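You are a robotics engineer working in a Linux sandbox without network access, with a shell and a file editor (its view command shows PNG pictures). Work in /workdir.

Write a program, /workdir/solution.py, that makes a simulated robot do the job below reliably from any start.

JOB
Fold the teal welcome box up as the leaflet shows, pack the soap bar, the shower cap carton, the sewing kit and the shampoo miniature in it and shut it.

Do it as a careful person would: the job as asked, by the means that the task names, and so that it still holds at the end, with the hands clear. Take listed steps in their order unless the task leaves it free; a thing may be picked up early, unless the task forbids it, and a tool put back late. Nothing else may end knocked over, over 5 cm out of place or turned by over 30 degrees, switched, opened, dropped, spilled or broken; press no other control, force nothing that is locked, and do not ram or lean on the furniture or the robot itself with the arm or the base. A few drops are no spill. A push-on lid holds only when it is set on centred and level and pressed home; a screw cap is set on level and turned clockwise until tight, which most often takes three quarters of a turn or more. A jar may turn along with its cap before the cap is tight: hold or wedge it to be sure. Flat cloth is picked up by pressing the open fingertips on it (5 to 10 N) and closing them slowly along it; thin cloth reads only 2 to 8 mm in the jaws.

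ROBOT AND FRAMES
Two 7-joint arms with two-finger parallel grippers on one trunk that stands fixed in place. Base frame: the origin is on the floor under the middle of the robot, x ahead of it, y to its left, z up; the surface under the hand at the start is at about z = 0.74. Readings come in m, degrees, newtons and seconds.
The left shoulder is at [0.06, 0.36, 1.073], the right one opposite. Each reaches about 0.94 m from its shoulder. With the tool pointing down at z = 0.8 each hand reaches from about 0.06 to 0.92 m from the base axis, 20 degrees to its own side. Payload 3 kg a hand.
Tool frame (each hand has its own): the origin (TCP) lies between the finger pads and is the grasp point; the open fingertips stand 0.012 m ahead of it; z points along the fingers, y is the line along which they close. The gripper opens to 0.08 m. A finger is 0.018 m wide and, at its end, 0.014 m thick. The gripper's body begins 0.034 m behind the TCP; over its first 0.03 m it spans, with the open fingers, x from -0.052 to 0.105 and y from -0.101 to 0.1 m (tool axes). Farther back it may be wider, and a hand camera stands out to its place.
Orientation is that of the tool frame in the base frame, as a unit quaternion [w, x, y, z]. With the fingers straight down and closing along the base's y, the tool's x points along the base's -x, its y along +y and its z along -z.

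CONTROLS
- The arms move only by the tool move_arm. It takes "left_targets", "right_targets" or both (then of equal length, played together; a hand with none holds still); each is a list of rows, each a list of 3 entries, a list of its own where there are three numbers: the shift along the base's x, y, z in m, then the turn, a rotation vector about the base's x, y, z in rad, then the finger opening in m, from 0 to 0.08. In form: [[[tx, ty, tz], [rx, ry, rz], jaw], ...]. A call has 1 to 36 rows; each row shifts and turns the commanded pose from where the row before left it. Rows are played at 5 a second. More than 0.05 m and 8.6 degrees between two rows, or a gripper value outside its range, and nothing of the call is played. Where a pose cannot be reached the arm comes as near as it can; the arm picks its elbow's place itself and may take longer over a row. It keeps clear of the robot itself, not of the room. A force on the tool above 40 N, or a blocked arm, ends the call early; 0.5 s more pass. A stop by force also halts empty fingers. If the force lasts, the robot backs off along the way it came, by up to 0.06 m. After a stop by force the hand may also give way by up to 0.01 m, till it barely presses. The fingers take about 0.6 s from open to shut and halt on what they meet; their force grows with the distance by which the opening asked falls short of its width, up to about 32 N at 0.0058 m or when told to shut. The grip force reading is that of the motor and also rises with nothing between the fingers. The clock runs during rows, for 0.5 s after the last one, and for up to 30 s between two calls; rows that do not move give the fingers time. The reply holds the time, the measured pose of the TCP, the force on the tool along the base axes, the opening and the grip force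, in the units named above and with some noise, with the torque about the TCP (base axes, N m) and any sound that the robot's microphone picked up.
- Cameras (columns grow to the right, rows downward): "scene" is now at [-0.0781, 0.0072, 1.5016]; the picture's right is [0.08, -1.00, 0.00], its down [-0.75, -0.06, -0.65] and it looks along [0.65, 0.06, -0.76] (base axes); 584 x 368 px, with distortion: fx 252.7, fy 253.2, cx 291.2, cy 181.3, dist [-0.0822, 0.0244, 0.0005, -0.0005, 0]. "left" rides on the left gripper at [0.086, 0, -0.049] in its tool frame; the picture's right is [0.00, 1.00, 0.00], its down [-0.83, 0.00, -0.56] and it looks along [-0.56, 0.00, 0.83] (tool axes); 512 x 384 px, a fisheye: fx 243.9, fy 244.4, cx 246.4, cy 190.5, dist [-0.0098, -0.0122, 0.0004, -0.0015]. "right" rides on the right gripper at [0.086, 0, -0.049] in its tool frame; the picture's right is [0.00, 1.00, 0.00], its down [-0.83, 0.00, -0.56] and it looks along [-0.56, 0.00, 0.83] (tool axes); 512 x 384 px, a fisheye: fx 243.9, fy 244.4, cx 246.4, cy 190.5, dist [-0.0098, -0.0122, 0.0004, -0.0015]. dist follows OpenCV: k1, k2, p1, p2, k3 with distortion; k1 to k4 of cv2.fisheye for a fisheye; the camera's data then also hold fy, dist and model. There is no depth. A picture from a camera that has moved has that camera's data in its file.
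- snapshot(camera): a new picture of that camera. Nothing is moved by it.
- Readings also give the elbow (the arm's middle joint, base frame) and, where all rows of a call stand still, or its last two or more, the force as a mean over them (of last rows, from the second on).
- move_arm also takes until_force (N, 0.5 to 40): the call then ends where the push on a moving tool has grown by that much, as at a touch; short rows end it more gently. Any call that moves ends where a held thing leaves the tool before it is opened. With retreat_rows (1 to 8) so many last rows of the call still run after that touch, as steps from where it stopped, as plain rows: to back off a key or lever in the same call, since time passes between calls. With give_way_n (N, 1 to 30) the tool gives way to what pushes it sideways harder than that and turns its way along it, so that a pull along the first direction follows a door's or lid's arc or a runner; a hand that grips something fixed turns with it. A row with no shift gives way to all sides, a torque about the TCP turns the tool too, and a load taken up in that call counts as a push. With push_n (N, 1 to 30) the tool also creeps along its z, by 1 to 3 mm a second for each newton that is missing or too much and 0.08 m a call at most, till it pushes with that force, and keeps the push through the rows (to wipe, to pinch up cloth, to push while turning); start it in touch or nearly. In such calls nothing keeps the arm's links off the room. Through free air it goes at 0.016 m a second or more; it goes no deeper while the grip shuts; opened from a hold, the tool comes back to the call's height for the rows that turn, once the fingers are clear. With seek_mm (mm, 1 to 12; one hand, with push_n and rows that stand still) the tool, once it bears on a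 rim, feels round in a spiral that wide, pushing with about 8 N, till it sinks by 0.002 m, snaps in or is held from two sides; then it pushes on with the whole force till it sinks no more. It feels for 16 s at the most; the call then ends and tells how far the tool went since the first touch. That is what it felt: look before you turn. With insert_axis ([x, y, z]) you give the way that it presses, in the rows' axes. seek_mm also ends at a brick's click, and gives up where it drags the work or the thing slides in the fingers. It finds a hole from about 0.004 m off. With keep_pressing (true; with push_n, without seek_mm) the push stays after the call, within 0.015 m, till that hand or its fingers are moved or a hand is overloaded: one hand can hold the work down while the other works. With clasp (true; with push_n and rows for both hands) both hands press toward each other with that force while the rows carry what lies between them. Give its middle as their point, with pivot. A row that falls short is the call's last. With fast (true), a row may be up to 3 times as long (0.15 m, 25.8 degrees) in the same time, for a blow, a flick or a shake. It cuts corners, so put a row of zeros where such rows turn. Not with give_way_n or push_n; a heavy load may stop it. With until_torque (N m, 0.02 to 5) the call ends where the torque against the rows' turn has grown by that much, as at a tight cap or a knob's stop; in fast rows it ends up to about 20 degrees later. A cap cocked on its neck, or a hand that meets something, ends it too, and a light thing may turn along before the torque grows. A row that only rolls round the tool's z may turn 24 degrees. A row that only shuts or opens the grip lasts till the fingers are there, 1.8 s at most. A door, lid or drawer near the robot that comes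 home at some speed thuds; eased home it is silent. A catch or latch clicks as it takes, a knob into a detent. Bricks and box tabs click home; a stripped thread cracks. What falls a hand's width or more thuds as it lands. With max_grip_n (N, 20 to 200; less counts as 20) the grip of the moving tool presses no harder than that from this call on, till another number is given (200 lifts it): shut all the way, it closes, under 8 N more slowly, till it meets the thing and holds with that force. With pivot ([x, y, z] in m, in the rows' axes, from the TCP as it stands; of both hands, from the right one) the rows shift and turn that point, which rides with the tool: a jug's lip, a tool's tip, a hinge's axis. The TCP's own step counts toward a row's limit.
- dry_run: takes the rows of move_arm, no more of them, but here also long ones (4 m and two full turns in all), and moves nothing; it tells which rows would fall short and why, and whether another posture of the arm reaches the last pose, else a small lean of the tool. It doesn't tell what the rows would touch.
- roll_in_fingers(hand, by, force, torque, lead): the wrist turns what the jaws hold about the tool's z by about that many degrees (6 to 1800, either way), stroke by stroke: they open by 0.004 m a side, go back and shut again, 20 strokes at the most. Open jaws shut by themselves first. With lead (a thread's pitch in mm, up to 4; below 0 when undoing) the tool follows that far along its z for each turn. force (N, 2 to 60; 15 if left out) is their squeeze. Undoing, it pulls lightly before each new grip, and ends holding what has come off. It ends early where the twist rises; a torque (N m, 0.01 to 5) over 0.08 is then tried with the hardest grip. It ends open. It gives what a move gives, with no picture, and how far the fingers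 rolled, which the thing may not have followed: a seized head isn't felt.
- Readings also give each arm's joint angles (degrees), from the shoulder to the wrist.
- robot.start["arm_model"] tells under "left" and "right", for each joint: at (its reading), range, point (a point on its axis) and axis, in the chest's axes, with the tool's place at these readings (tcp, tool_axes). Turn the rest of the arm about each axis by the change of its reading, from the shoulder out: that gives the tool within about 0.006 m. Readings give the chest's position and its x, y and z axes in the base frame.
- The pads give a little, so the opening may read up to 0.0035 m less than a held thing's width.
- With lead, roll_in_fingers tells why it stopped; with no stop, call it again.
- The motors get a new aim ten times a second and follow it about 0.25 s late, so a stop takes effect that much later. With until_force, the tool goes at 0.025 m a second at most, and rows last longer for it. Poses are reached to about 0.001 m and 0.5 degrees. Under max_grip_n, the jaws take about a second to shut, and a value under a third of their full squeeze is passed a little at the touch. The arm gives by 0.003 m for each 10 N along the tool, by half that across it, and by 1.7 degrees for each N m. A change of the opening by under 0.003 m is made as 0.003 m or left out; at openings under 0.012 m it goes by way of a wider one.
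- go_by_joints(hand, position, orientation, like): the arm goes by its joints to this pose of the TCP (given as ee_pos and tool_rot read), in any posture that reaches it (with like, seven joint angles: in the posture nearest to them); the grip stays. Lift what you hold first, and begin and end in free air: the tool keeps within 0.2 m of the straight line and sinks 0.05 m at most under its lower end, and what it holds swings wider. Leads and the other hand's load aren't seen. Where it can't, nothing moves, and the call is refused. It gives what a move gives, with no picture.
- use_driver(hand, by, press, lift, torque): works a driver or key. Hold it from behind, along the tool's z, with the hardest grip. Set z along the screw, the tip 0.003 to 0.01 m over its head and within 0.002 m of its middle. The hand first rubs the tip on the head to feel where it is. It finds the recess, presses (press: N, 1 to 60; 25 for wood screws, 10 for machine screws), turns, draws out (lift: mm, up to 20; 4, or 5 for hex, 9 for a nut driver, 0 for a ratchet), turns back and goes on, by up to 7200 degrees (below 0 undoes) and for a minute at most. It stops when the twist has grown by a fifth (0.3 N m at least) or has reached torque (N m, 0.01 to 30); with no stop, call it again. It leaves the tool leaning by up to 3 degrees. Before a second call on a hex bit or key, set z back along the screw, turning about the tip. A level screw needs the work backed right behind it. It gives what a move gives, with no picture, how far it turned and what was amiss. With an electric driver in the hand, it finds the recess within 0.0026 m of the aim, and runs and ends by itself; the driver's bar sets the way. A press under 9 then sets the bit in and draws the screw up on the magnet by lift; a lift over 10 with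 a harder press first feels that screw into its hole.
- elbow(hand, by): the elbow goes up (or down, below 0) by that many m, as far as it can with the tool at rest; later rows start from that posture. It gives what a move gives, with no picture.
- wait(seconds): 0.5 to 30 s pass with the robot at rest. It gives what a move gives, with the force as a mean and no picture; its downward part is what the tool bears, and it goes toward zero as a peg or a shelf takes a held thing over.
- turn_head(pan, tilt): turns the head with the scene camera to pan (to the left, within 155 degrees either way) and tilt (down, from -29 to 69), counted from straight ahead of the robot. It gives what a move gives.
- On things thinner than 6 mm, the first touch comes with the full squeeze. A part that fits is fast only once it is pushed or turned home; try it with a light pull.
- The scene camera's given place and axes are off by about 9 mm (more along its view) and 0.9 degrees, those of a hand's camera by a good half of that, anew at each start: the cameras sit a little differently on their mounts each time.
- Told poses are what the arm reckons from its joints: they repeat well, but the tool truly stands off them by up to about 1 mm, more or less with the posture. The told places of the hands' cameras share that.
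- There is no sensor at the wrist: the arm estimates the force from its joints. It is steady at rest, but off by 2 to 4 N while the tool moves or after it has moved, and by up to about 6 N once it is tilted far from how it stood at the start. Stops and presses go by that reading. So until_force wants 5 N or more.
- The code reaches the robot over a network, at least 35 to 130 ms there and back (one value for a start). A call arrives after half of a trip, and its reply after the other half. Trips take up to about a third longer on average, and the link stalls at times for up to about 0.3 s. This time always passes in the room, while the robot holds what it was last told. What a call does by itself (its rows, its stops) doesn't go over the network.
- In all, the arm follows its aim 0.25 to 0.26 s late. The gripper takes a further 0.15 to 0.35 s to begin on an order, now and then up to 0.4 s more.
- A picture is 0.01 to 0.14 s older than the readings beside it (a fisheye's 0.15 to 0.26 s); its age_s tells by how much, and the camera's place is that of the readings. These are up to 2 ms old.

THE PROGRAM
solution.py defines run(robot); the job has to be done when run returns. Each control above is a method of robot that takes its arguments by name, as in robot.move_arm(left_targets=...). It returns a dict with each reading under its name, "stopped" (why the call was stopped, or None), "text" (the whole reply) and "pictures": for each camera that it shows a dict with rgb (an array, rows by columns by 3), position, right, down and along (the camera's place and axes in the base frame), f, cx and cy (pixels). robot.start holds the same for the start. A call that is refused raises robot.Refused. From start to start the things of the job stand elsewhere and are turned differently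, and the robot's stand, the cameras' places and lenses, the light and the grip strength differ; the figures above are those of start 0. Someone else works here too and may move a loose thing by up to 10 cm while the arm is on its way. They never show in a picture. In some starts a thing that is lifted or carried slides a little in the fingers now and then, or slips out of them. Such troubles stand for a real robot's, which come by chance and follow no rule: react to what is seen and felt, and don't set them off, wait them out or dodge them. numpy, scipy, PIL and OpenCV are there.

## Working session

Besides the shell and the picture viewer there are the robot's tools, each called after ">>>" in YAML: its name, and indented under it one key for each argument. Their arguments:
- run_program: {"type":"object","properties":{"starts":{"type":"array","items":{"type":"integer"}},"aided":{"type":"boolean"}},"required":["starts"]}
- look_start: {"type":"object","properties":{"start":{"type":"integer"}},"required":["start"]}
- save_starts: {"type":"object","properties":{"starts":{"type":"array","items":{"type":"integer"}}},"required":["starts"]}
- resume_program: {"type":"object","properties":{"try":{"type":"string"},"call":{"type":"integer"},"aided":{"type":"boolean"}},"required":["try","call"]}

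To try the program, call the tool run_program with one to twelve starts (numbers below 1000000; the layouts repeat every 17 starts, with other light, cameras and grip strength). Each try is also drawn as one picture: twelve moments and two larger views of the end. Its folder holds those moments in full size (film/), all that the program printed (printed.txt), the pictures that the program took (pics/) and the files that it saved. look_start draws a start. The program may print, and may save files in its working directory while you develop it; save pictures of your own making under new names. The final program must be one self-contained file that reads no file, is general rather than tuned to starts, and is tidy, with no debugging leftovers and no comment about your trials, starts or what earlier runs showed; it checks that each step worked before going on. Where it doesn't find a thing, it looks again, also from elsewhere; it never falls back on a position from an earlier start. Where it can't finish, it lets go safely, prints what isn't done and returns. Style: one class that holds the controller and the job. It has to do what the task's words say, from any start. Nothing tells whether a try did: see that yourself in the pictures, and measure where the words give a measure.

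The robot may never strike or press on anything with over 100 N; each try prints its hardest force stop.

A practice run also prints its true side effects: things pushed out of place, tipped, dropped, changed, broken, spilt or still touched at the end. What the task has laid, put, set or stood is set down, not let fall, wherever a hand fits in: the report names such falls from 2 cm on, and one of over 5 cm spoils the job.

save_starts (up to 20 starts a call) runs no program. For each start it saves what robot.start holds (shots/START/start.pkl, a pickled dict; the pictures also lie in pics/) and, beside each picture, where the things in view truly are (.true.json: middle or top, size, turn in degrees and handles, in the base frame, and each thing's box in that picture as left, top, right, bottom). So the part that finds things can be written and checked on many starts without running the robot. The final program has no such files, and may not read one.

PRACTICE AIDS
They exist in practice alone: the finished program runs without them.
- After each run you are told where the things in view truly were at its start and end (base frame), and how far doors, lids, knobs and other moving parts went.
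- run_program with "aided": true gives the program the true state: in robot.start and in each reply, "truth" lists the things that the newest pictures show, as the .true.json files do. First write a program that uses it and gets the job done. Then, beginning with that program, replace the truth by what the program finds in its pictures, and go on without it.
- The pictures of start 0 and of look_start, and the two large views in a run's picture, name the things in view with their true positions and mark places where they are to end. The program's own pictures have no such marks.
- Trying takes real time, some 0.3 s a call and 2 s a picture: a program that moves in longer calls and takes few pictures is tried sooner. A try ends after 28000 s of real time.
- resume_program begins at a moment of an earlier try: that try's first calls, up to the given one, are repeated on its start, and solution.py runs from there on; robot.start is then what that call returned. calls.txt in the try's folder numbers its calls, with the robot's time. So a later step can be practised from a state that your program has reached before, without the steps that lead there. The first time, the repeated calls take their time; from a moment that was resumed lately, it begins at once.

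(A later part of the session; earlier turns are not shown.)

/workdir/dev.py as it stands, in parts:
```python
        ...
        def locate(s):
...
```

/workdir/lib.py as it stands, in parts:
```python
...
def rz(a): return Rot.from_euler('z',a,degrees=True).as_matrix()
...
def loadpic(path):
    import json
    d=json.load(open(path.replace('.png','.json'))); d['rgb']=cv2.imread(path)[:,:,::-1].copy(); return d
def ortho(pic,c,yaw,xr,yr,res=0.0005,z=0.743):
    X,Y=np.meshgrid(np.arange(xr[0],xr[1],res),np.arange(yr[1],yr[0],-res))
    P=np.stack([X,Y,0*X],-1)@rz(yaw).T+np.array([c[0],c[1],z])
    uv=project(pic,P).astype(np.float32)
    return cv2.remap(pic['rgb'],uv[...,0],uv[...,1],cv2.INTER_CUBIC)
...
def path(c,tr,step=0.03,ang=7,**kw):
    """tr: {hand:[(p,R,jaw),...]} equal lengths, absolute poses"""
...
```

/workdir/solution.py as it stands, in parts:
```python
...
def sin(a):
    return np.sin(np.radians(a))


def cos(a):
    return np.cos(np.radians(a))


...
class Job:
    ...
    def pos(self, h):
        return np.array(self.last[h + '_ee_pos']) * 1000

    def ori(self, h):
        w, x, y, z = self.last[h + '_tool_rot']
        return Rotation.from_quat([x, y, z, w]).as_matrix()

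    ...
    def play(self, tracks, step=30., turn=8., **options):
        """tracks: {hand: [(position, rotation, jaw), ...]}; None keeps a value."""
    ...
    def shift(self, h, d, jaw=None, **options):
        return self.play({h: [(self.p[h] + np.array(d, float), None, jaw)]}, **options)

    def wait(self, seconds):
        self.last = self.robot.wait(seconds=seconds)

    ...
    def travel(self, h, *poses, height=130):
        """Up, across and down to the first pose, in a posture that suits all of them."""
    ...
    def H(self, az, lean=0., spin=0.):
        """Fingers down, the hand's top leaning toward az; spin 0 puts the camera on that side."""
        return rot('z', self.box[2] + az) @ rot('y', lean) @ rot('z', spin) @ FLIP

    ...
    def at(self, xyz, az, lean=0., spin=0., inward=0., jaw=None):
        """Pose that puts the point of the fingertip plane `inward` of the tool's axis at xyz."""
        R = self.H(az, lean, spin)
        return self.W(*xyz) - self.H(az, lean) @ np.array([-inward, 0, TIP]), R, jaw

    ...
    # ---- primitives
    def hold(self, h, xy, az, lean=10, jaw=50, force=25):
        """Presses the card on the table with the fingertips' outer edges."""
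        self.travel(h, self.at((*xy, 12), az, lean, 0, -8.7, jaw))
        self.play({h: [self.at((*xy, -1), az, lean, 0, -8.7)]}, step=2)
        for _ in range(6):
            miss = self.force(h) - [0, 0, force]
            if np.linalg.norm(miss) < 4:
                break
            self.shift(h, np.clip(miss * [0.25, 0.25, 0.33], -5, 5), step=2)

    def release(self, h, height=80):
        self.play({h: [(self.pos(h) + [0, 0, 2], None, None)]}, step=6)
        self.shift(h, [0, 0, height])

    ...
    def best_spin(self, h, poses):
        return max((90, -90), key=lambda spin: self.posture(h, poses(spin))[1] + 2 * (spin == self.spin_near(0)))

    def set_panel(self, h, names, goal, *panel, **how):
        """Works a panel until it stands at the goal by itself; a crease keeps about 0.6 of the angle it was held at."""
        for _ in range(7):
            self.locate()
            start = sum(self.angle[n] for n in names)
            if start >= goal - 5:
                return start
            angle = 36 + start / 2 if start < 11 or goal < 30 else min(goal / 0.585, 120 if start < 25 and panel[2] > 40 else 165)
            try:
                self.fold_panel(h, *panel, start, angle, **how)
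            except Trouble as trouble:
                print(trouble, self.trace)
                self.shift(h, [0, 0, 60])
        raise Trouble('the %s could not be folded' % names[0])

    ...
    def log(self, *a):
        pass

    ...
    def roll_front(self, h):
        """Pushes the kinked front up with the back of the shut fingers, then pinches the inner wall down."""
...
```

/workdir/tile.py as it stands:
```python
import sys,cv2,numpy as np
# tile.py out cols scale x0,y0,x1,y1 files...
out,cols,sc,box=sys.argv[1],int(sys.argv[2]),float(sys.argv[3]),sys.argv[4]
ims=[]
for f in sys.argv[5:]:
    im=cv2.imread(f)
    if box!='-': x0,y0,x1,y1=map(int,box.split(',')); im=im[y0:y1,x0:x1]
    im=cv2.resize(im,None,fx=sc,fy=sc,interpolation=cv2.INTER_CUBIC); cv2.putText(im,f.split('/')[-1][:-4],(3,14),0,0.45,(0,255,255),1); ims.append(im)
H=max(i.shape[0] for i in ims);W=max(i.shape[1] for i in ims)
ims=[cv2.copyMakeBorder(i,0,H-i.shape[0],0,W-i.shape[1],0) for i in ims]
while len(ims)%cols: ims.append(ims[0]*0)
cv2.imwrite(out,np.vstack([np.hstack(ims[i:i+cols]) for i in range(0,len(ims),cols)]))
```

View /tmp/t.png

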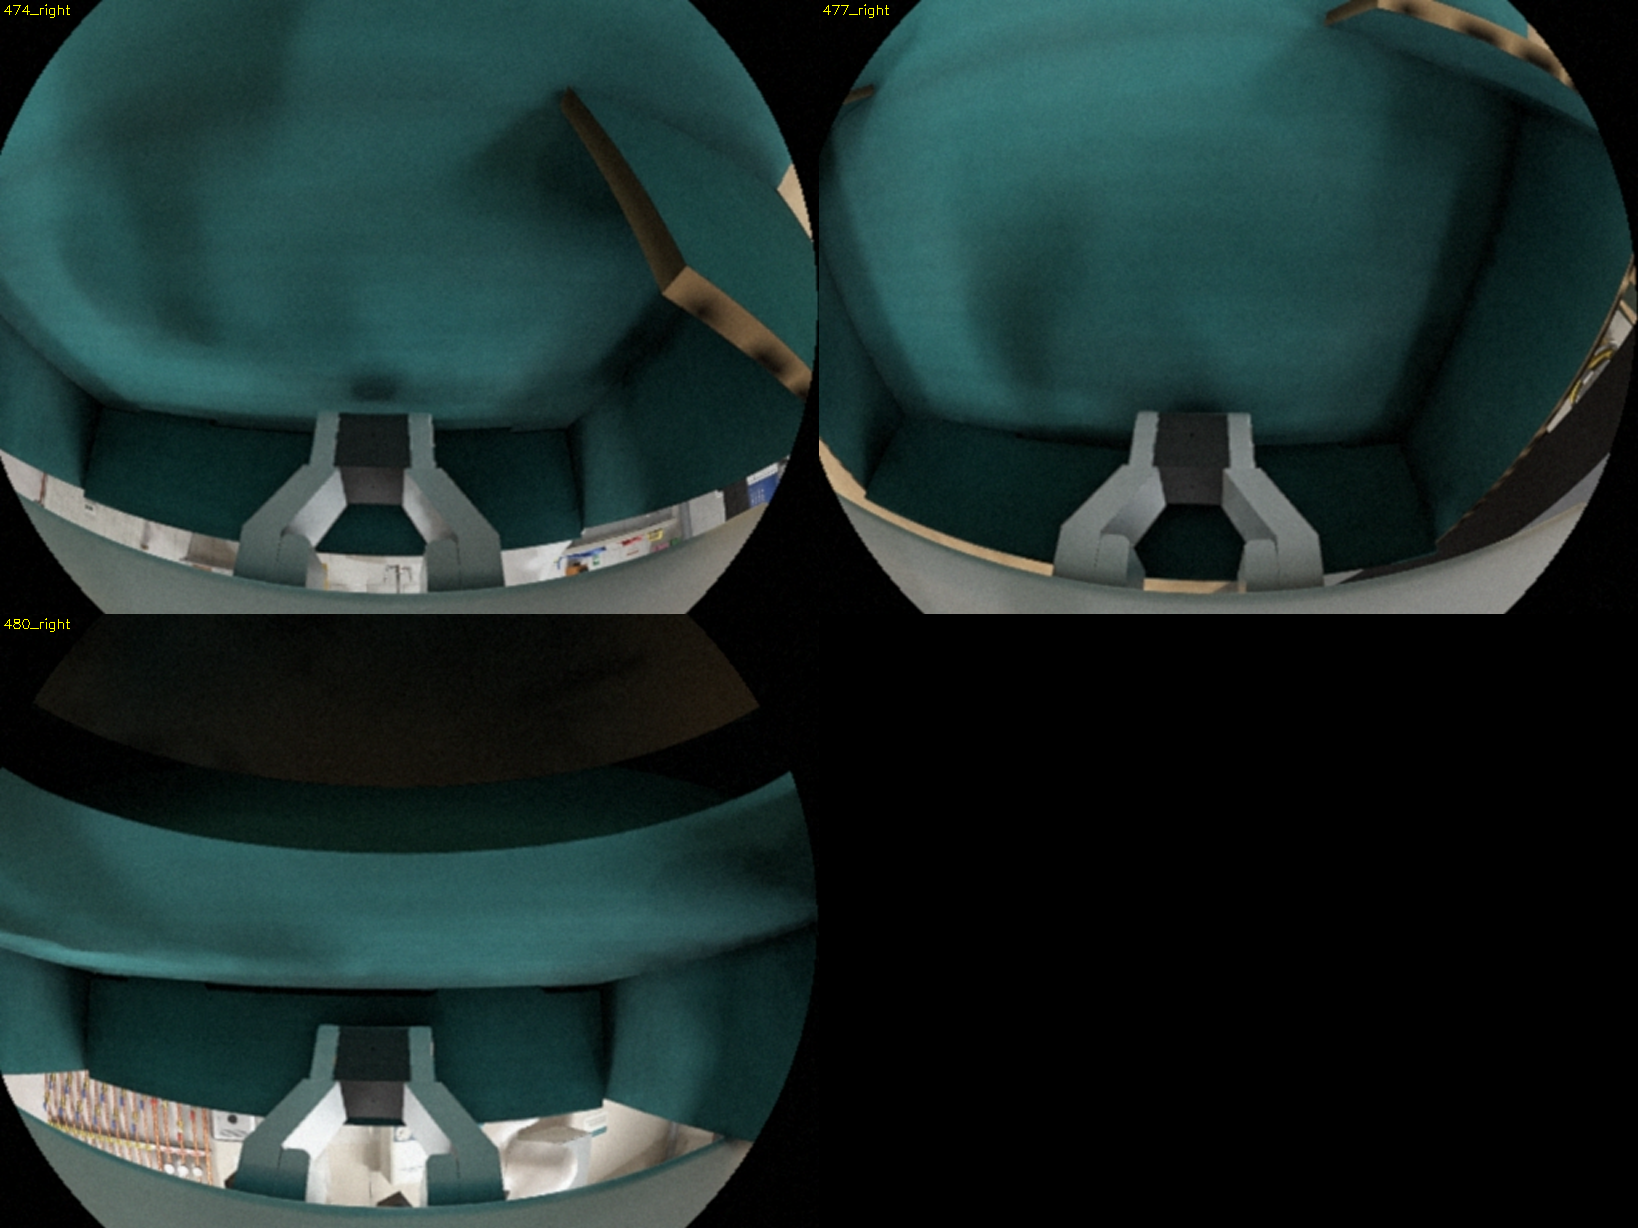

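```bash
cd /workdir; ls pics; cat geo.py | head -30; for d in runs/00[1-6]*; do echo $d $(ls $d/pics | grep -E '(left|right).png' | head -12); done
```

```text
import pickle, numpy as np, cv2, json, collections
G=collections.defaultdict(list)
for s in range(17):
    T={}
    for c in ['scene','right','left']:
        for t in json.load(open(f'shots/{s}/pics/000_{c}.true.json'))['things']: T[t['name']]=t
    b=T['teal welcome box']; a=np.radians(b['yaw']); c=np.array(b['centre'])
    R=np.array([[np.cos(a),-np.sin(a),0],[np.sin(a),np.cos(a),0],[0,0,1]])
    for n,t in T.items():
        if 'pivot' in t:
            h=t.get('handles',[[np.nan]*3])[0]
            G[n].append(np.r_[(np.array(t['centre'])-c)@R*1000,(np.array(t['pivot'])-c)@R*1000,np.array(t['axis'])@R,(np.array(h)-c)@R*1000,t['now'],t['shut_open']])
    G['in'].append((np.array(T['teal welcome box inside']['top'])-c)@R*1000)
    d=pickle.load(open(f'shots/{s}/start.pkl','rb'))
    print(s,d['left_ee_pos'],d['right_ee_pos'],d['head pan, tilt'],d['chest position'],T.get('box leaflet',{}).get('centre'))
np.set_printoptions(precision=1,suppress=True,linewidth=200)
for n,v in G.items(): print(n.replace('teal welcome box ','').ljust(16),len(v),np.mean(v,0))
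runs/002_start3 000_left.png 000_right.png 003_right.png 006_right.png 008_right.png 010_right.png 013_right.png 015_right.png 017_right.png 020_right.png
runs/003_start4 000_left.png 000_right.png
runs/004_start4 000_left.png 000_right.png 002_right.png 004_right.png 007_right.png 009_right.png 011_right.png 014_right.png 016_right.png 021_right.png 024_right.png 026_right.png
runs/005_start4 000_left.png 000_right.png
runs/006_start4
```

```bash
cd /workdir; python tile.py /tmp/t.png 4 0.7 - runs/002_start3/pics/0{03,06,08,10,13,15,17,20}_right.png runs/004_start4/pics/0{04,07,09,11,14,16,21,24}_right.png; python geo.py | tail -16; python -c "
import json
for t in json.load(open('shots/0/pics/000_right.true.json'))['things']: print(t)" | cut -c1-420 | head -12
```

```text
16 [0.5489, 0.1509, 0.9861] [0.5653, -0.2374, 0.9765] [-13.1, 53.6] [-0.0, -0.0001, 1.0728] [0.842, -0.21, 0.873]
right back ear   10 [116.9  79.2   0.  117.9  55.9   0.    1.    0.    0.  112.7  96.3   0.    0.   90.    0. ]
right side       14 [117.3  -0.1   0.   96.5  -0.    0.    0.   -1.    0.    nan   nan   nan   0.   90.    0. ]
back wall        17 [-0.1 79.6 -0.1  0.1 59.1 -0.1  1.   0.   0.   nan  nan  nan  0.  90.   0. ]
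right lid wing   5 [107.2 156.8   0.   92.6 154.5   0.    0.   -1.    0.  117.2 165.9   0.    0.   90.    0. ]
lid              11 [ -0.  154.2   0.   -0.2  99.9   0.    1.    0.    0.    nan   nan   nan   0.   90.    0. ]
right front ear  9 [ 116.7  -81.6    0.   117.4  -55.9    0.    -1.     0.     0.   112.6 -101.1    0.     0.    90.     0. ]
front wall       17 [  0.  -80.    0.    0.  -59.3   0.   -1.   -0.    0.    nan   nan   nan   0.   90.    0. ]
wall top         15 [   0.  -103.9    0.     0.2 -100.2    0.    -1.    -0.     0.     nan    nan    nan    0.    90.     0. ]
lid flap         4 [  0.5 224.3   0.    0.5 208.4   0.    1.    0.    0.    0.5 233.2   0.    0.   90.    0. ]
in               17 [-0.   1.4  1.9]
left back ear    10 [-116.8   78.9   -0.1 -117.6   55.4   -0.1    1.     0.     0.  -108.5   95.9   -0.1    0.    90.     0. ]
left lid wing    7 [-107.2  156.4    0.   -92.2  153.9    0.    -0.     1.     0.  -117.2  165.4    0.     0.    90.     0. ]
left side        15 [-117.1   -0.3    0.   -96.5   -0.3    0.    -0.     1.     0.     nan    nan    nan    0.    90.     0. ]
inner wall       11 [  -0.2 -127.1    0.    -0.  -107.1    0.    -1.    -0.     0.     0.1 -139.3    0.     0.    90.     0. ]
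left front ear   12 [-117.   -81.7    0.  -117.7  -56.     0.    -1.    -0.     0.  -108.4 -101.     0.     0.    90.     0. ]
{'name': 'teal welcome box', 'centre': [0.593, -0.138, 0.741], 'size': [0.193, 0.118, 0.003], 'yaw': 149.0, 'tilt': 0, 'foot_top_z': [0.74, 0.743], 'box': [200, 88, 314, 204]}
{'name': 'soap bar', 'centre': [0.491, 0.291, 0.752], 'size': [0.054, 0.037, 0.017], 'yaw': 42.0, 'tilt': 0, 'foot_top_z': [0.744, 0.761], 'box': [444, 102, 465, 138]}
{'name': 'teal welcome box inside', 'top': [0.592, -0.14, 0.743], 'size': [0.166, 0.081], 'yaw': 149.0}
{'name': 'shower cap carton', 'centre': [0.565, 0.35, 0.752], 'size': [0.06, 0.036, 0.017], 'yaw': 33.0, 'tilt': 0, 'foot_top_z': [0.744, 0.761], 'box': [452, 136, 469, 170]}
{'name': 'sewing kit', 'centre': [0.543, 0.226, 0.752], 'size': [0.056, 0.036, 0.016], 'yaw': 35.0, 'tilt': 0, 'foot_top_z': [0.744, 0.76], 'box': [419, 121, 441, 157]}
{'name': 'shampoo miniature', 'centre': [0.616, 0.282, 0.752], 'size': [0.064, 0.032, 0.017], 'yaw': 44.0, 'tilt': 0, 'foot_top_z': [0.744, 0.761], 'box': [428, 157, 445, 182]}
{'name': 'amenity tray', 'centre': [0.554, 0.287, 0.745], 'size': [0.21, 0.19, 0.01], 'yaw': 38.0, 'tilt': 0, 'foot_top_z': [0.74, 0.75], 'box': [393, 66, 476, 197]}
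{'name': 'teal welcome box right back ear', 'centre': [0.452, -0.146, 0.741], 'handles': [[0.447, -0.162, 0.741]], 'moves': 'turns', 'axis': [-0.86, 0.52, 0.0], 'pivot': [0.463, -0.125, 0.741], 'now': 0.0, 'shut_open': [90.0, 0.0], 'box': [230, 58, 269, 87]}
{'name': 'teal welcome box right side', 'centre': [0.492, -0.078, 0.741], 'moves': 'turns', 'axis': [0.52, 0.86, 0.0], 'pivot': [0.51, -0.088, 0.741], 'now': 0.0, 'shut_open': [90.0, 0.0], 'box': [255, 67, 326, 124]}
{'name': 'teal welcome box back wall', 'centre': [0.552, -0.207, 0.741], 'moves': 'turns', 'axis': [-0.86, 0.52, 0.0], 'pivot': [0.562, -0.189, 0.741], 'now': -0.0, 'shut_open': [90.0, 0.0], 'box': [180, 75, 254, 177]}
{'name': 'teal welcome box right lid wing', 'centre': [0.42, -0.217, 0.741], 'handles': [[0.407, -0.22, 0.741]], 'moves': 'turns', 'axis': [0.52, 0.86, 0.0], 'pivot': [0.434, -0.223, 0.741], 'now': 0.0, 'shut_open': [90.0, 0.0], 'box': [169, 31, 228, 79]}
{'name': 'teal welcome box lid', 'centre': [0.513, -0.27, 0.741], 'moves': 'turns', 'axis': [-0.86, 0.52, 0.0], 'pivot': [0.541, -0.224, 0.741], 'now': -0.0, 'shut_open': [90.0, 0.0], 'box': [129, 42, 230, 167]}
```

View /tmp/t.png

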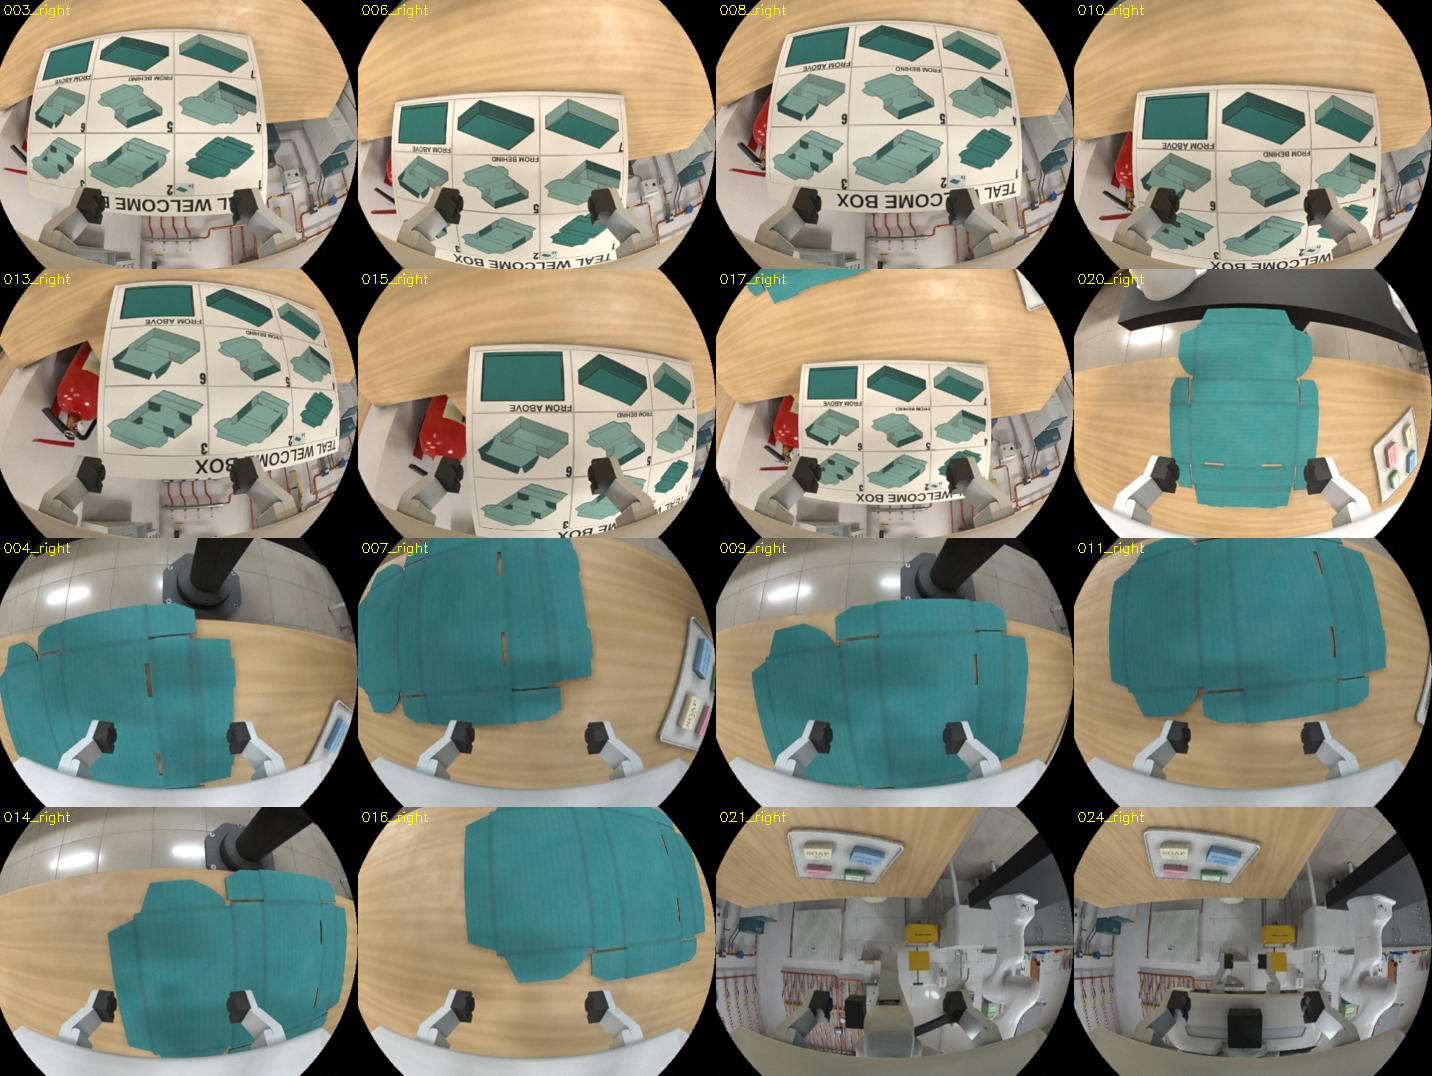

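```bash
cd /workdir; cat > /tmp/m.py <<'EOF'
import sys; sys.path.insert(0,'/workdir')
from lib import *
import json
b=[t for t in json.load(open('shots/4/pics/000_scene.true.json'))['things'] if t['name']=='teal welcome box'][0]
ims=[]
for n in ('004','007','009','011'):
    p=loadpic(f'runs/004_start4/pics/{n}_right.png')
    cam=(np.array(p['position'])-b['centre'])@rz(b['yaw'])*1000; print(n,cam)
    im=ortho(p,b['centre'],b['yaw'],(-0.10,0.10),(-0.075,-0.035),res=0.000125,z=0.743)
    for y in (-45,-50,-55,-60,-65): 
        r=int((-35-y)*8); im[r,::40]=255; im[r,1::40]=255
    ims.append(im)
cv2.imwrite('/tmp/t.png',np.vstack(ims)[:,:,::-1])
EOF
python /tmp/m.py
```

```text
004 [ 70.2923 -80.0309 167.9   ]
007 [-69.8871 -79.4111 168.1   ]
009 [ 70.647   50.2339 168.3   ]
011 [-70.0566  50.5984 168.8   ]
```

View /tmp/t.png

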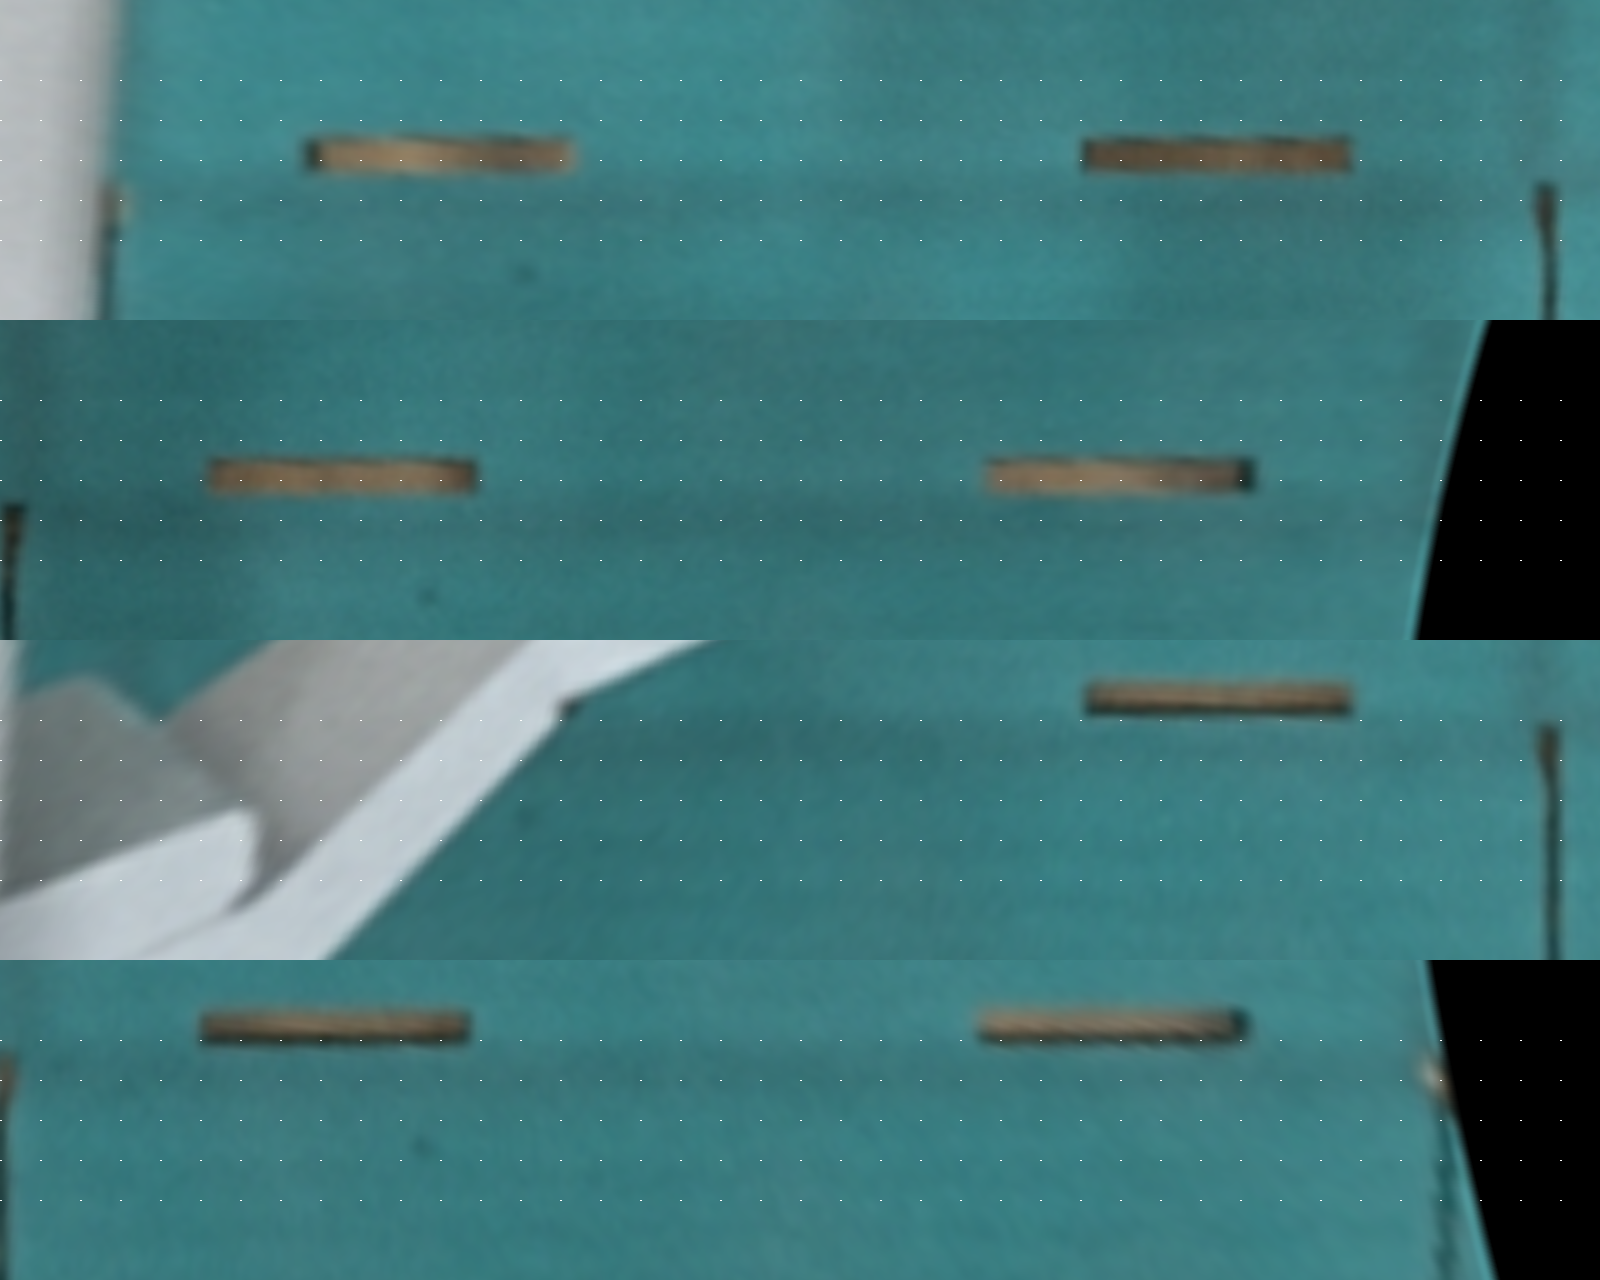

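```bash
cd /workdir; cat > exp.py <<'EOF'
j.n0=407; j.locate()
h='left'
j.watch=('FW','WT','IW'); j.cams=('scene',)
j.shift('right',[0,-150,50])
back,pad,pose,face=j.roll_front(h)
j.play({h:[pose([-3.4,12],0,0,22)]},step=2)
j.play({h:[(None,None,0)]},max_grip_n=20); j.log('shut',h)
for z,lean in ((6,0),(5,-4),(4,-8),(3,-12),(3,-16)):
    j.play({h:[pose([-3.4,z],lean,0,0)]},step=1,turn=1.5); j.log('z %d lean %d'%(z,lean),h)
j.play({h:[(j.pos(h),None,None)]}); 
j.play({h:[(None,None,30)]}); j.log('open',h)
j.play({h:[pose([-3.4,12],0,0,30),pose([-3.4,55],0,0,30)]},step=10); j.log('up',h)
j.play({h:[(None,None,0)]})
for z in (46,43,40,37,34):
    j.play({h:[pose([-3.4,z],0,0,0)]},step=1); j.log('z %d'%z,h)
j.shift(h,[0,0,100]); j.log('off',h)
EOF
python fake.py
```

```text
#447 off L [ -0.  -55.8 134. ] F[ 0.  0. 25.] w0.0 g10 | 510,-190,741,170,0  ?
end #447 0.0
```

>>> resume_program:
  try: "062_start9"
  call: 407
  aided: true

```text
start 9: the program ran to its end; ended at 699 s after 33 calls; force stops 0; side effects: none; picture: runs/067_start9/film.png
truly, at the start (base frame, m): teal welcome box middle [0.556, -0.142, 0.741], turned -161.0 degrees; soap bar middle [0.689, 0.364, 0.752], turned -16.0 degrees; teal welcome box inside top [0.556, -0.143, 0.743], turned -161.0 degrees; shower cap carton middle [0.778, 0.333, 0.752], turned -25.0 degrees; sewing kit middle [0.662, 0.285, 0.752], turned -23.0 degrees; shampoo miniature middle [0.748, 0.254, 0.752], turned -14.0 degrees; teal welcome box back wall middle [0.582, -0.217, 0.741], turned to -0.0 degrees (shut 90.0, open 0.0); teal welcome box left side middle [0.666, -0.103, 0.741], turned to 0.0 degrees (shut 90.0, open 0.0); teal welcome box front wall middle [0.53, -0.066, 0.741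], turned to -0.0 degrees (shut 90.0, open 0.0); teal welcome box left back ear middle [0.692, -0.178, 0.741], turned to 0.0 degrees (shut 90.0, open 0.0); teal welcome box lid middle [0.606, -0.287, 0.741], turned to -0.0 degrees (shut 90.0, open 0.0); teal welcome box right side middle [0.445, -0.18, 0.741], turned to 0.0 degrees (shut 90.0, open 0.0); teal welcome box right back ear middle [0.471, -0.255, 0.741], turned to 0.0 degrees (shut 90.0, open 0.0); teal welcome box wall top middle [0.522, -0.044, 0.741], turned to 0.0 degrees (shut 90.0, open 0.0); teal welcome box left lid wing middle [0.708, -0.255, 0.741], turned to 0.0 degrees (shut 90.0, open 0.0); teal welcome box left front ear middle [0.64, -0.026, 0.741], turned to -0.0 degrees (shut 90.0, open 0.0)
truly, at the end (base frame, m): teal welcome box middle [0.542, -0.194, 0.742], turned -160.0 degrees; teal welcome box inside top [0.543, -0.196, 0.743], turned -160.0 degrees; sewing kit middle [0.662, 0.285, 0.752], turned -23.0 degrees; shampoo miniature middle [0.748, 0.254, 0.752], turned -14.0 degrees; teal welcome box wall top middle [0.524, -0.142, 0.783], turned to 80.1 degrees (shut 90.0, open 0.0); teal welcome box inner wall middle [0.525, -0.145, 0.764], turned to 98.7 degrees (shut 90.0, open 0.0); teal welcome box front wall middle [0.522, -0.139, 0.762], turned to 89.4 degrees (shut 90.0, open 0.0); teal welcome box lid flap middle [0.618, -0.406, 0.742], turned to 0.0 degrees (shut 90.0, open 0.0); teal welcome box right front ear middle [0.457, -0.165, 0.761], turned to 89.5 degrees (shut 90.0, open 0.0); teal welcome box right lid wing middle [0.494, -0.378, 0.742], turned to 0.1 degrees (shut 90.0, open 0.0); teal welcome box lid middle [0.594, -0.34, 0.742], turned to 0.1 degrees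 (shut 90.0, open 0.0); teal welcome box right side middle [0.452, -0.227, 0.762], turned to 91.4 degrees (shut 90.0, open 0.0); teal welcome box left side middle [0.633, -0.162, 0.762], turned to 91.4 degrees (shut 90.0, open 0.0); teal welcome box right back ear middle [0.493, -0.274, 0.761], turned to 82.7 degrees (shut 90.0, open 0.0); teal welcome box left back ear middle [0.631, -0.225, 0.761], turned to 82.6 degrees (shut 90.0, open 0.0); teal welcome box back wall middle [0.569, -0.27, 0.742], turned to -0.0 degrees (shut 90.0, open 0.0)
truly, parts that move: teal welcome box back wall turns from 90 (shut) to 0 (open) degrees: -0 at the start, -0.1 to 0.6 on the way, -0 at the end; teal welcome box left side turns from 90 (shut) to 0 (open) degrees: 0 at the start, 0 to 91.4 on the way, 91.4 at the end; teal welcome box front wall turns from 90 (shut) to 0 (open) degrees: -0 at the start, -0 to 90.8 on the way, 89.4 at the end; teal welcome box left back ear turns from 90 (shut) to 0 (open) degrees: 0 at the start, 0 to 82.6 on the way, 82.6 at the end; teal welcome box lid turns from 90 (shut) to 0 (open) degrees: -0 at the start, -0 to 0.1 on the way, 0.1 at the end; teal welcome box right side turns from 90 (shut) to 0 (open) degrees: 0 at the start, 0 to 91.4 on the way, 91.4 at the end; teal welcome box right back ear turns from 90 (shut) to 0 (open) degrees: 0 at the start, 0 to 82.8 on the way, 82.7 at the end; teal welcome box wall top turns from 90 (shut) to 0 (open) degrees: 0 at the start, 0 to 80.1 on the way, 80.1 at the end
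```

```bash
cd /workdir; cat log.txt
```

```text
#408 locate | 540,-191,742,-160,0 LS=91 RS=91 rfe=90 lbe=83 rbe=83 FW=89 WT=71 IW=105 ?
#412 shut L [ -0.1 -56.1  12.5] F[-0.5  1.5  0. ] w9.3 g21 | 540,-191,742,-160,0 IW=109 ?
#414 z 6 lean 0 L [ -0.3 -55.5  12.5] F[ 1.7 -1.9 11.4] w9.3 g20 | 540,-192,742,-160,0  ?
#416 z 5 lean -4 L [ -0.7 -55.4  12.2] F[ 0.4 -3.2 14.2] w9.6 g19 | 541,-192,741,-160,0 FW=91 WT=75 IW=105 ?
   ! #417 heard: click, click
#418 z 4 lean -8 L [ -0.9 -53.9  11.8] F[ 0.6 -1.7 13.3] w10.9 g20 | 541,-194,741,-160,0 WT=80 IW=101 ?
#420 z 3 lean -12 L [ -1.2 -53.4  11.2] F[ 0.2 -1.  15.3] w12.1 g18 | 542,-194,741,-160,0  ?
#422 z 3 lean -16 L [ -1.3 -54.   10.9] F[-0.2 -2.  15.8] w13.3 g20 | 542,-194,741,-160,0  ?
#425 open L [ -1.1 -54.6  11.1] F[-0.6  1.6  0.5] w30.4 g0 | 542,-194,742,-160,0 FW=89 IW=100 ?
#427 up L [  0.3 -55.8  55.2] F[-0.2  0.9  0.8] w30.4 g0 | 542,-194,742,-160,0  ?
#430 z 46 L [  0.5 -55.9  46.1] F[-0.7  1.3  0.3] w0.0 g0 | 542,-194,742,-160,0  ?
#432 z 43 L [  0.2 -55.9  44.7] F[ 0.3 -0.4  5.4] w0.0 g0 | 542,-194,742,-160,0  ?
#434 z 40 L [  0.2 -55.3  44.4] F[ 0.9 -0.4  7.8] w0.0 g0 | 542,-194,742,-160,0  ?
#436 z 37 L [  0.2 -54.7  44. ] F[ 2.  -3.1 13.3] w0.0 g0 | 542,-194,741,-160,0 FW=91 ?
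#438 z 34 L [  0.3 -54.5  43.9] F[ 3.2 -6.1 19.2] w0.0 g0 | 542,-194,741,-160,0 rfe=91 ?
#440 off L [  0.5 -56.3 133.8] F[-1.1  1.   0.1] w0.0 g0 | 542,-194,742,-160,0 rfe=90 FW=89 ?
end #440 698.8
```

```bash
cd /workdir
sed -i 's/120 if start < 25 and panel\[2\] > 40 else 165/120 if start < 25 and panel[2] > 40 else 176/' solution.py
cat > exp.py <<'EOF'
j.n0=440; j.locate()
j.shift('left',[-50,200,0])
j.watch=('FLAP',)
j.set_panel('right',['lid flap'],103,np.array([0,208.4]),90,31.6,push=8)
for n,s in (('right lid wing',1),('left lid wing',-1)):
    j.watch=('rw' if s>0 else 'lw',)
    j.set_panel('right',[n],102,np.array([s*92.5,165]),90-90*s,32.2,push=8)
EOF
python fake.py
```

```text
Trouble('the lid flap could not be folded') [('<module>', 4), ('set_panel', 320)] ['10', '10']
end #574 0.0
```

>>> resume_program:
  try: "067_start9"
  call: 440
  aided: true

```text
start 9: the program ran to its end; ended at 958 s after 154 calls; force stops 0; side effects: none; picture: runs/068_start9/film.png
truly, at the start (base frame, m): teal welcome box middle [0.556, -0.142, 0.741], turned -161.0 degrees; soap bar middle [0.689, 0.364, 0.752], turned -16.0 degrees; teal welcome box inside top [0.556, -0.143, 0.743], turned -161.0 degrees; shower cap carton middle [0.778, 0.333, 0.752], turned -25.0 degrees; sewing kit middle [0.662, 0.285, 0.752], turned -23.0 degrees; shampoo miniature middle [0.748, 0.254, 0.752], turned -14.0 degrees; teal welcome box back wall middle [0.582, -0.217, 0.741], turned to -0.0 degrees (shut 90.0, open 0.0); teal welcome box left side middle [0.666, -0.103, 0.741], turned to 0.0 degrees (shut 90.0, open 0.0); teal welcome box front wall middle [0.53, -0.066, 0.741], turned to -0.0 degrees (shut 90.0, open 0.0); teal welcome box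 left back ear middle [0.692, -0.178, 0.741], turned to 0.0 degrees (shut 90.0, open 0.0); teal welcome box lid middle [0.606, -0.287, 0.741], turned to -0.0 degrees (shut 90.0, open 0.0); teal welcome box right side middle [0.445, -0.18, 0.741], turned to 0.0 degrees (shut 90.0, open 0.0); teal welcome box right back ear middle [0.471, -0.255, 0.741], turned to 0.0 degrees (shut 90.0, open 0.0); teal welcome box wall top middle [0.522, -0.044, 0.741], turned to 0.0 degrees (shut 90.0, open 0.0); teal welcome box left lid wing middle [0.708, -0.255, 0.741], turned to 0.0 degrees (shut 90.0, open 0.0); teal welcome box left front ear middle [0.64, -0.026, 0.741], turned to -0.0 degrees (shut 90.0, open 0.0)
truly, at the end (base frame, m): teal welcome box middle [0.544, -0.184, 0.742], turned -162.0 degrees; soap bar middle [0.689, 0.364, 0.752], turned -16.0 degrees; teal welcome box inside top [0.544, -0.185, 0.743], turned -162.0 degrees; shower cap carton middle [0.778, 0.333, 0.752], turned -25.0 degrees; sewing kit middle [0.662, 0.285, 0.752], turned -23.0 degrees; shampoo miniature middle [0.748, 0.254, 0.752], turned -14.0 degrees; teal welcome box left lid wing middle [0.677, -0.305, 0.756], turned to 103.2 degrees (shut 90.0, open 0.0); teal welcome box lid flap middle [0.608, -0.378, 0.757], turned to 103.3 degrees (shut 90.0, open 0.0); teal welcome box lid middle [0.592, -0.33, 0.742], turned to 0.0 degrees (shut 90.0, open 0.0); teal welcome box left back ear middle [0.631, -0.217, 0.761], turned to 82.6 degrees (shut 90.0, open 0.0); teal welcome box back wall middle [0.569, -0.259, 0.742], turned to -0.0 degrees (shut 90.0, open 0.0); teal welcome box right lid wing middle [0.509, -0.36, 0.756], turned to 103.2 degrees (shut 90.0, open 0.0); teal welcome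 box left side middle [0.635, -0.154, 0.762], turned to 91.4 degrees (shut 90.0, open 0.0); teal welcome box right back ear middle [0.493, -0.262, 0.761], turned to 82.7 degrees (shut 90.0, open 0.0); teal welcome box wall top middle [0.526, -0.13, 0.783], turned to 80.1 degrees (shut 90.0, open 0.0); teal welcome box left front ear middle [0.593, -0.108, 0.761], turned to 89.5 degrees (shut 90.0, open 0.0)
truly, parts that move: teal welcome box back wall turns from 90 (shut) to 0 (open) degrees: -0 at the start, -0.1 to 0.6 on the way, -0 at the end; teal welcome box left side turns from 90 (shut) to 0 (open) degrees: 0 at the start, 0 to 91.4 on the way, 91.4 at the end; teal welcome box front wall turns from 90 (shut) to 0 (open) degrees: -0 at the start, -0 to 90.8 on the way, 89.4 at the end; teal welcome box left back ear turns from 90 (shut) to 0 (open) degrees: 0 at the start, 0 to 82.6 on the way, 82.6 at the end; teal welcome box lid turns from 90 (shut) to 0 (open) degrees: -0 at the start, -0 to 0.1 on the way, 0 at the end; teal welcome box right side turns from 90 (shut) to 0 (open) degrees: 0 at the start, 0 to 91.4 on the way, 91.3 at the end; teal welcome box right back ear turns from 90 (shut) to 0 (open) degrees: 0 at the start, 0 to 82.8 on the way, 82.7 at the end; teal welcome box wall top turns from 90 (shut) to 0 (open) degrees: 0 at the start, 0 to 80.1 on the way, 80.1 at the end
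```

```bash
cd /workdir; cat log.txt
```

```text
#441 locate | 542,-194,742,-160,0 LS=91 RS=91 rfe=90 lbe=83 rbe=83 FW=89 WT=80 IW=99 ?
#443 locate | 542,-194,742,-160,0  ?
#463 lifted 8 7 7 6 5 14 13 12 R [ -0.5 204.1  10.9] F[ 3.1  8.8 21.9] w56.4 g12 | 542,-190,742,-161,0 FLAP=30 ?
#467 locate | 541,-190,742,-161,0 FLAP=13 ?
#483 lifted 0 7 6 4 3 10 R [ -0.7 196.4   8.7] F[ 0.5  6.3 16.3] w71.3 g10 | 540,-186,742,-161,0 FLAP=36 ?
#489 over R [ -0.9 168.2   5.6] F[ 1.3  3.6 18.9] w16.4 g2 | 540,-184,742,-161,0 FLAP=172 ?
#492 locate | 540,-186,742,-161,0 FLAP=103 ?
#493 locate | 540,-186,742,-161,0  ?
   posture right [ -12.    3.   10.  152.    2.   21. -113.] room 22 [ -21.    3.   18.  152.    2.   22. -113.]
#513 lifted 11 10 10 9 9 7 6 12 R [ 85.6 165.8  10.8] F[ 8.3  1.8 21.7] w57.0 g12 | 545,-184,742,-160,0 rw=30 ?
#517 locate | 542,-185,741,-161,0 rw=13 ?
#535 lifted 7 5 4 2 8 7 R [ 76.6 165.7   8.6] F[ 4.7  1.5 14.4] w70.4 g7 | 549,-182,742,-161,0 rw=37 ?
#541 over R [ 48.9 165.6   5.4] F[ 3.7 -0.1 15.8] w16.4 g0 | 551,-182,742,-161,0 rw=172 ?
#544 locate | 547,-183,742,-161,0 rw=103 ?
#545 locate | 547,-183,742,-161,0  ?
#565 lifted 7 7 6 6 14 13 12 10 R [-89.2 165.9  11.3] F[-9.9 -1.1 21.4] w55.8 g10 | 546,-183,742,-162,0 lw=32 ?
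#569 locate | 545,-183,742,-162,0 lw=14 ?
#585 lifted 0 8 6 4 3 9 R [-81.4 165.6   8.6] F[-6.2 -0.3 15.1] w71.0 g9 | 543,-184,742,-162,0 lw=39 ?
#591 over R [-52.5 165.7   5.8] F[ 1.6  1.4 13.8] w16.1 g0 | 541,-185,742,-162,0 lw=172 ?
#594 locate | 544,-184,742,-162,0 lw=103 ?
end #594 958.1
```

```bash
cd /workdir; python - <<'EOF'
s=open('solution.py').read()
s=s.replace('''    def hold(self, h, xy, az, lean=10, jaw=50, force=25):
        """Presses the card on the table with the fingertips' outer edges."""
        self.travel(h, self.at((*xy, 12), az, lean, 0, -8.7, jaw))
        self.play({h: [self.at((*xy, -1), az, lean, 0, -8.7)]}, step=2)''','''    def hold(self, h, xy, az, lean=10, jaw=50, force=25, z=3):
        """Presses the card on the table with the fingertips' outer edges."""
        self.travel(h, self.at((*xy, z + 9), az, lean, 0, -8.7, jaw))
        self.play({h: [self.at((*xy, z - 4), az, lean, 0, -8.7)]}, step=2)''')
open('solution.py','w').write(s)
EOF
cat > exp.py <<'EOF'
j.n0=594; j.locate()
j.watch=('BW','LID'); 
u=lambda a:np.array([cos(a),sin(a)])
def lid(b,l,r,d): return [59.1,1.5]+40.9*u(b)+r*u(b+l)+d*u(b+l+90)
h='right'
def clamp(b,spin,jaw=None):
    f=b+103; return j.at((0,*(lid(b,0,108.4,0)+18*u(f))),-90,f-90,spin,0,jaw)
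spin=j.best_spin(h,lambda s:[clamp(0,s),clamp(35,s)])
j.travel(h,j.at((0,200,120),-90,0,spin,0,25))
j.hold('left',(0,-55),-90,lean=30,jaw=70,force=22,z=45); j.log('hold','left')
j.locate()
j.travel(h,clamp(0,spin,25),clamp(35,spin))
j.play({h:[(None,None,0)]},max_grip_n=20); j.log('clamp',h)
j.play({h:[clamp(b,spin) for b in range(3,37,3)]}); j.log('up'); j.wait(6)
j.play({h:[clamp(b,spin) for b in range(33,20,-3)]})
j.play({h:[(None,None,25)]}); j.log('open',h)
j.shift(h,j.ori(h)@[0,0,-40]); j.locate()
def push(b,l,spin,lean,r=92,d=-1.5): return j.at((0,*lid(b,l,r,d)),90,lean,spin,14,0)
b0=j.angle['back wall']
spin=j.best_spin(h,lambda s:[push(15,0,s,22),push(90,0,s,30),push(90,90,s,0)])
j.travel(h,push(b0-6,0,spin,22,r=125),push(90,0,spin,30),push(90,90,spin,0))
j.play({h:[push(b0-6,0,spin,22)]},step=6); j.log('under',h)
j.play({h:[push(b,0,spin,np.interp(b,[15,40],[22,30])) for b in np.linspace(b0,90,18)]}); j.log('up')
j.play({h:[push(90,l,spin,30) for l in np.linspace(4,32,8)]}); j.log('32')
j.release('left',10); j.shift('left',j.H(-90,60)@[0,0,-150]); j.log('free',h)
for ls in ((36,40,44),(48,52,56),(60,64,68),(72,76,80),(84,88,90),(92,93),(95,)):
    j.play({h:[push(90,l,spin,min(30,85-l)) for l in ls]},step=4); j.log('L %d'%ls[-1],h)
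j.wait(5)
j.shift(h,[0,0,12],step=3); j.log('off',h)
j.shift(h,[0,0,60],step=5); j.log('off',h); j.wait(5); j.log('off',h)
EOF
python fake.py
```

```text
#654 off R [ -0.  -18.9 110.3] F[ 0.  0. 25.] w0.0 g10 | 510,-190,741,170,0  ?
end #654 0.0
```

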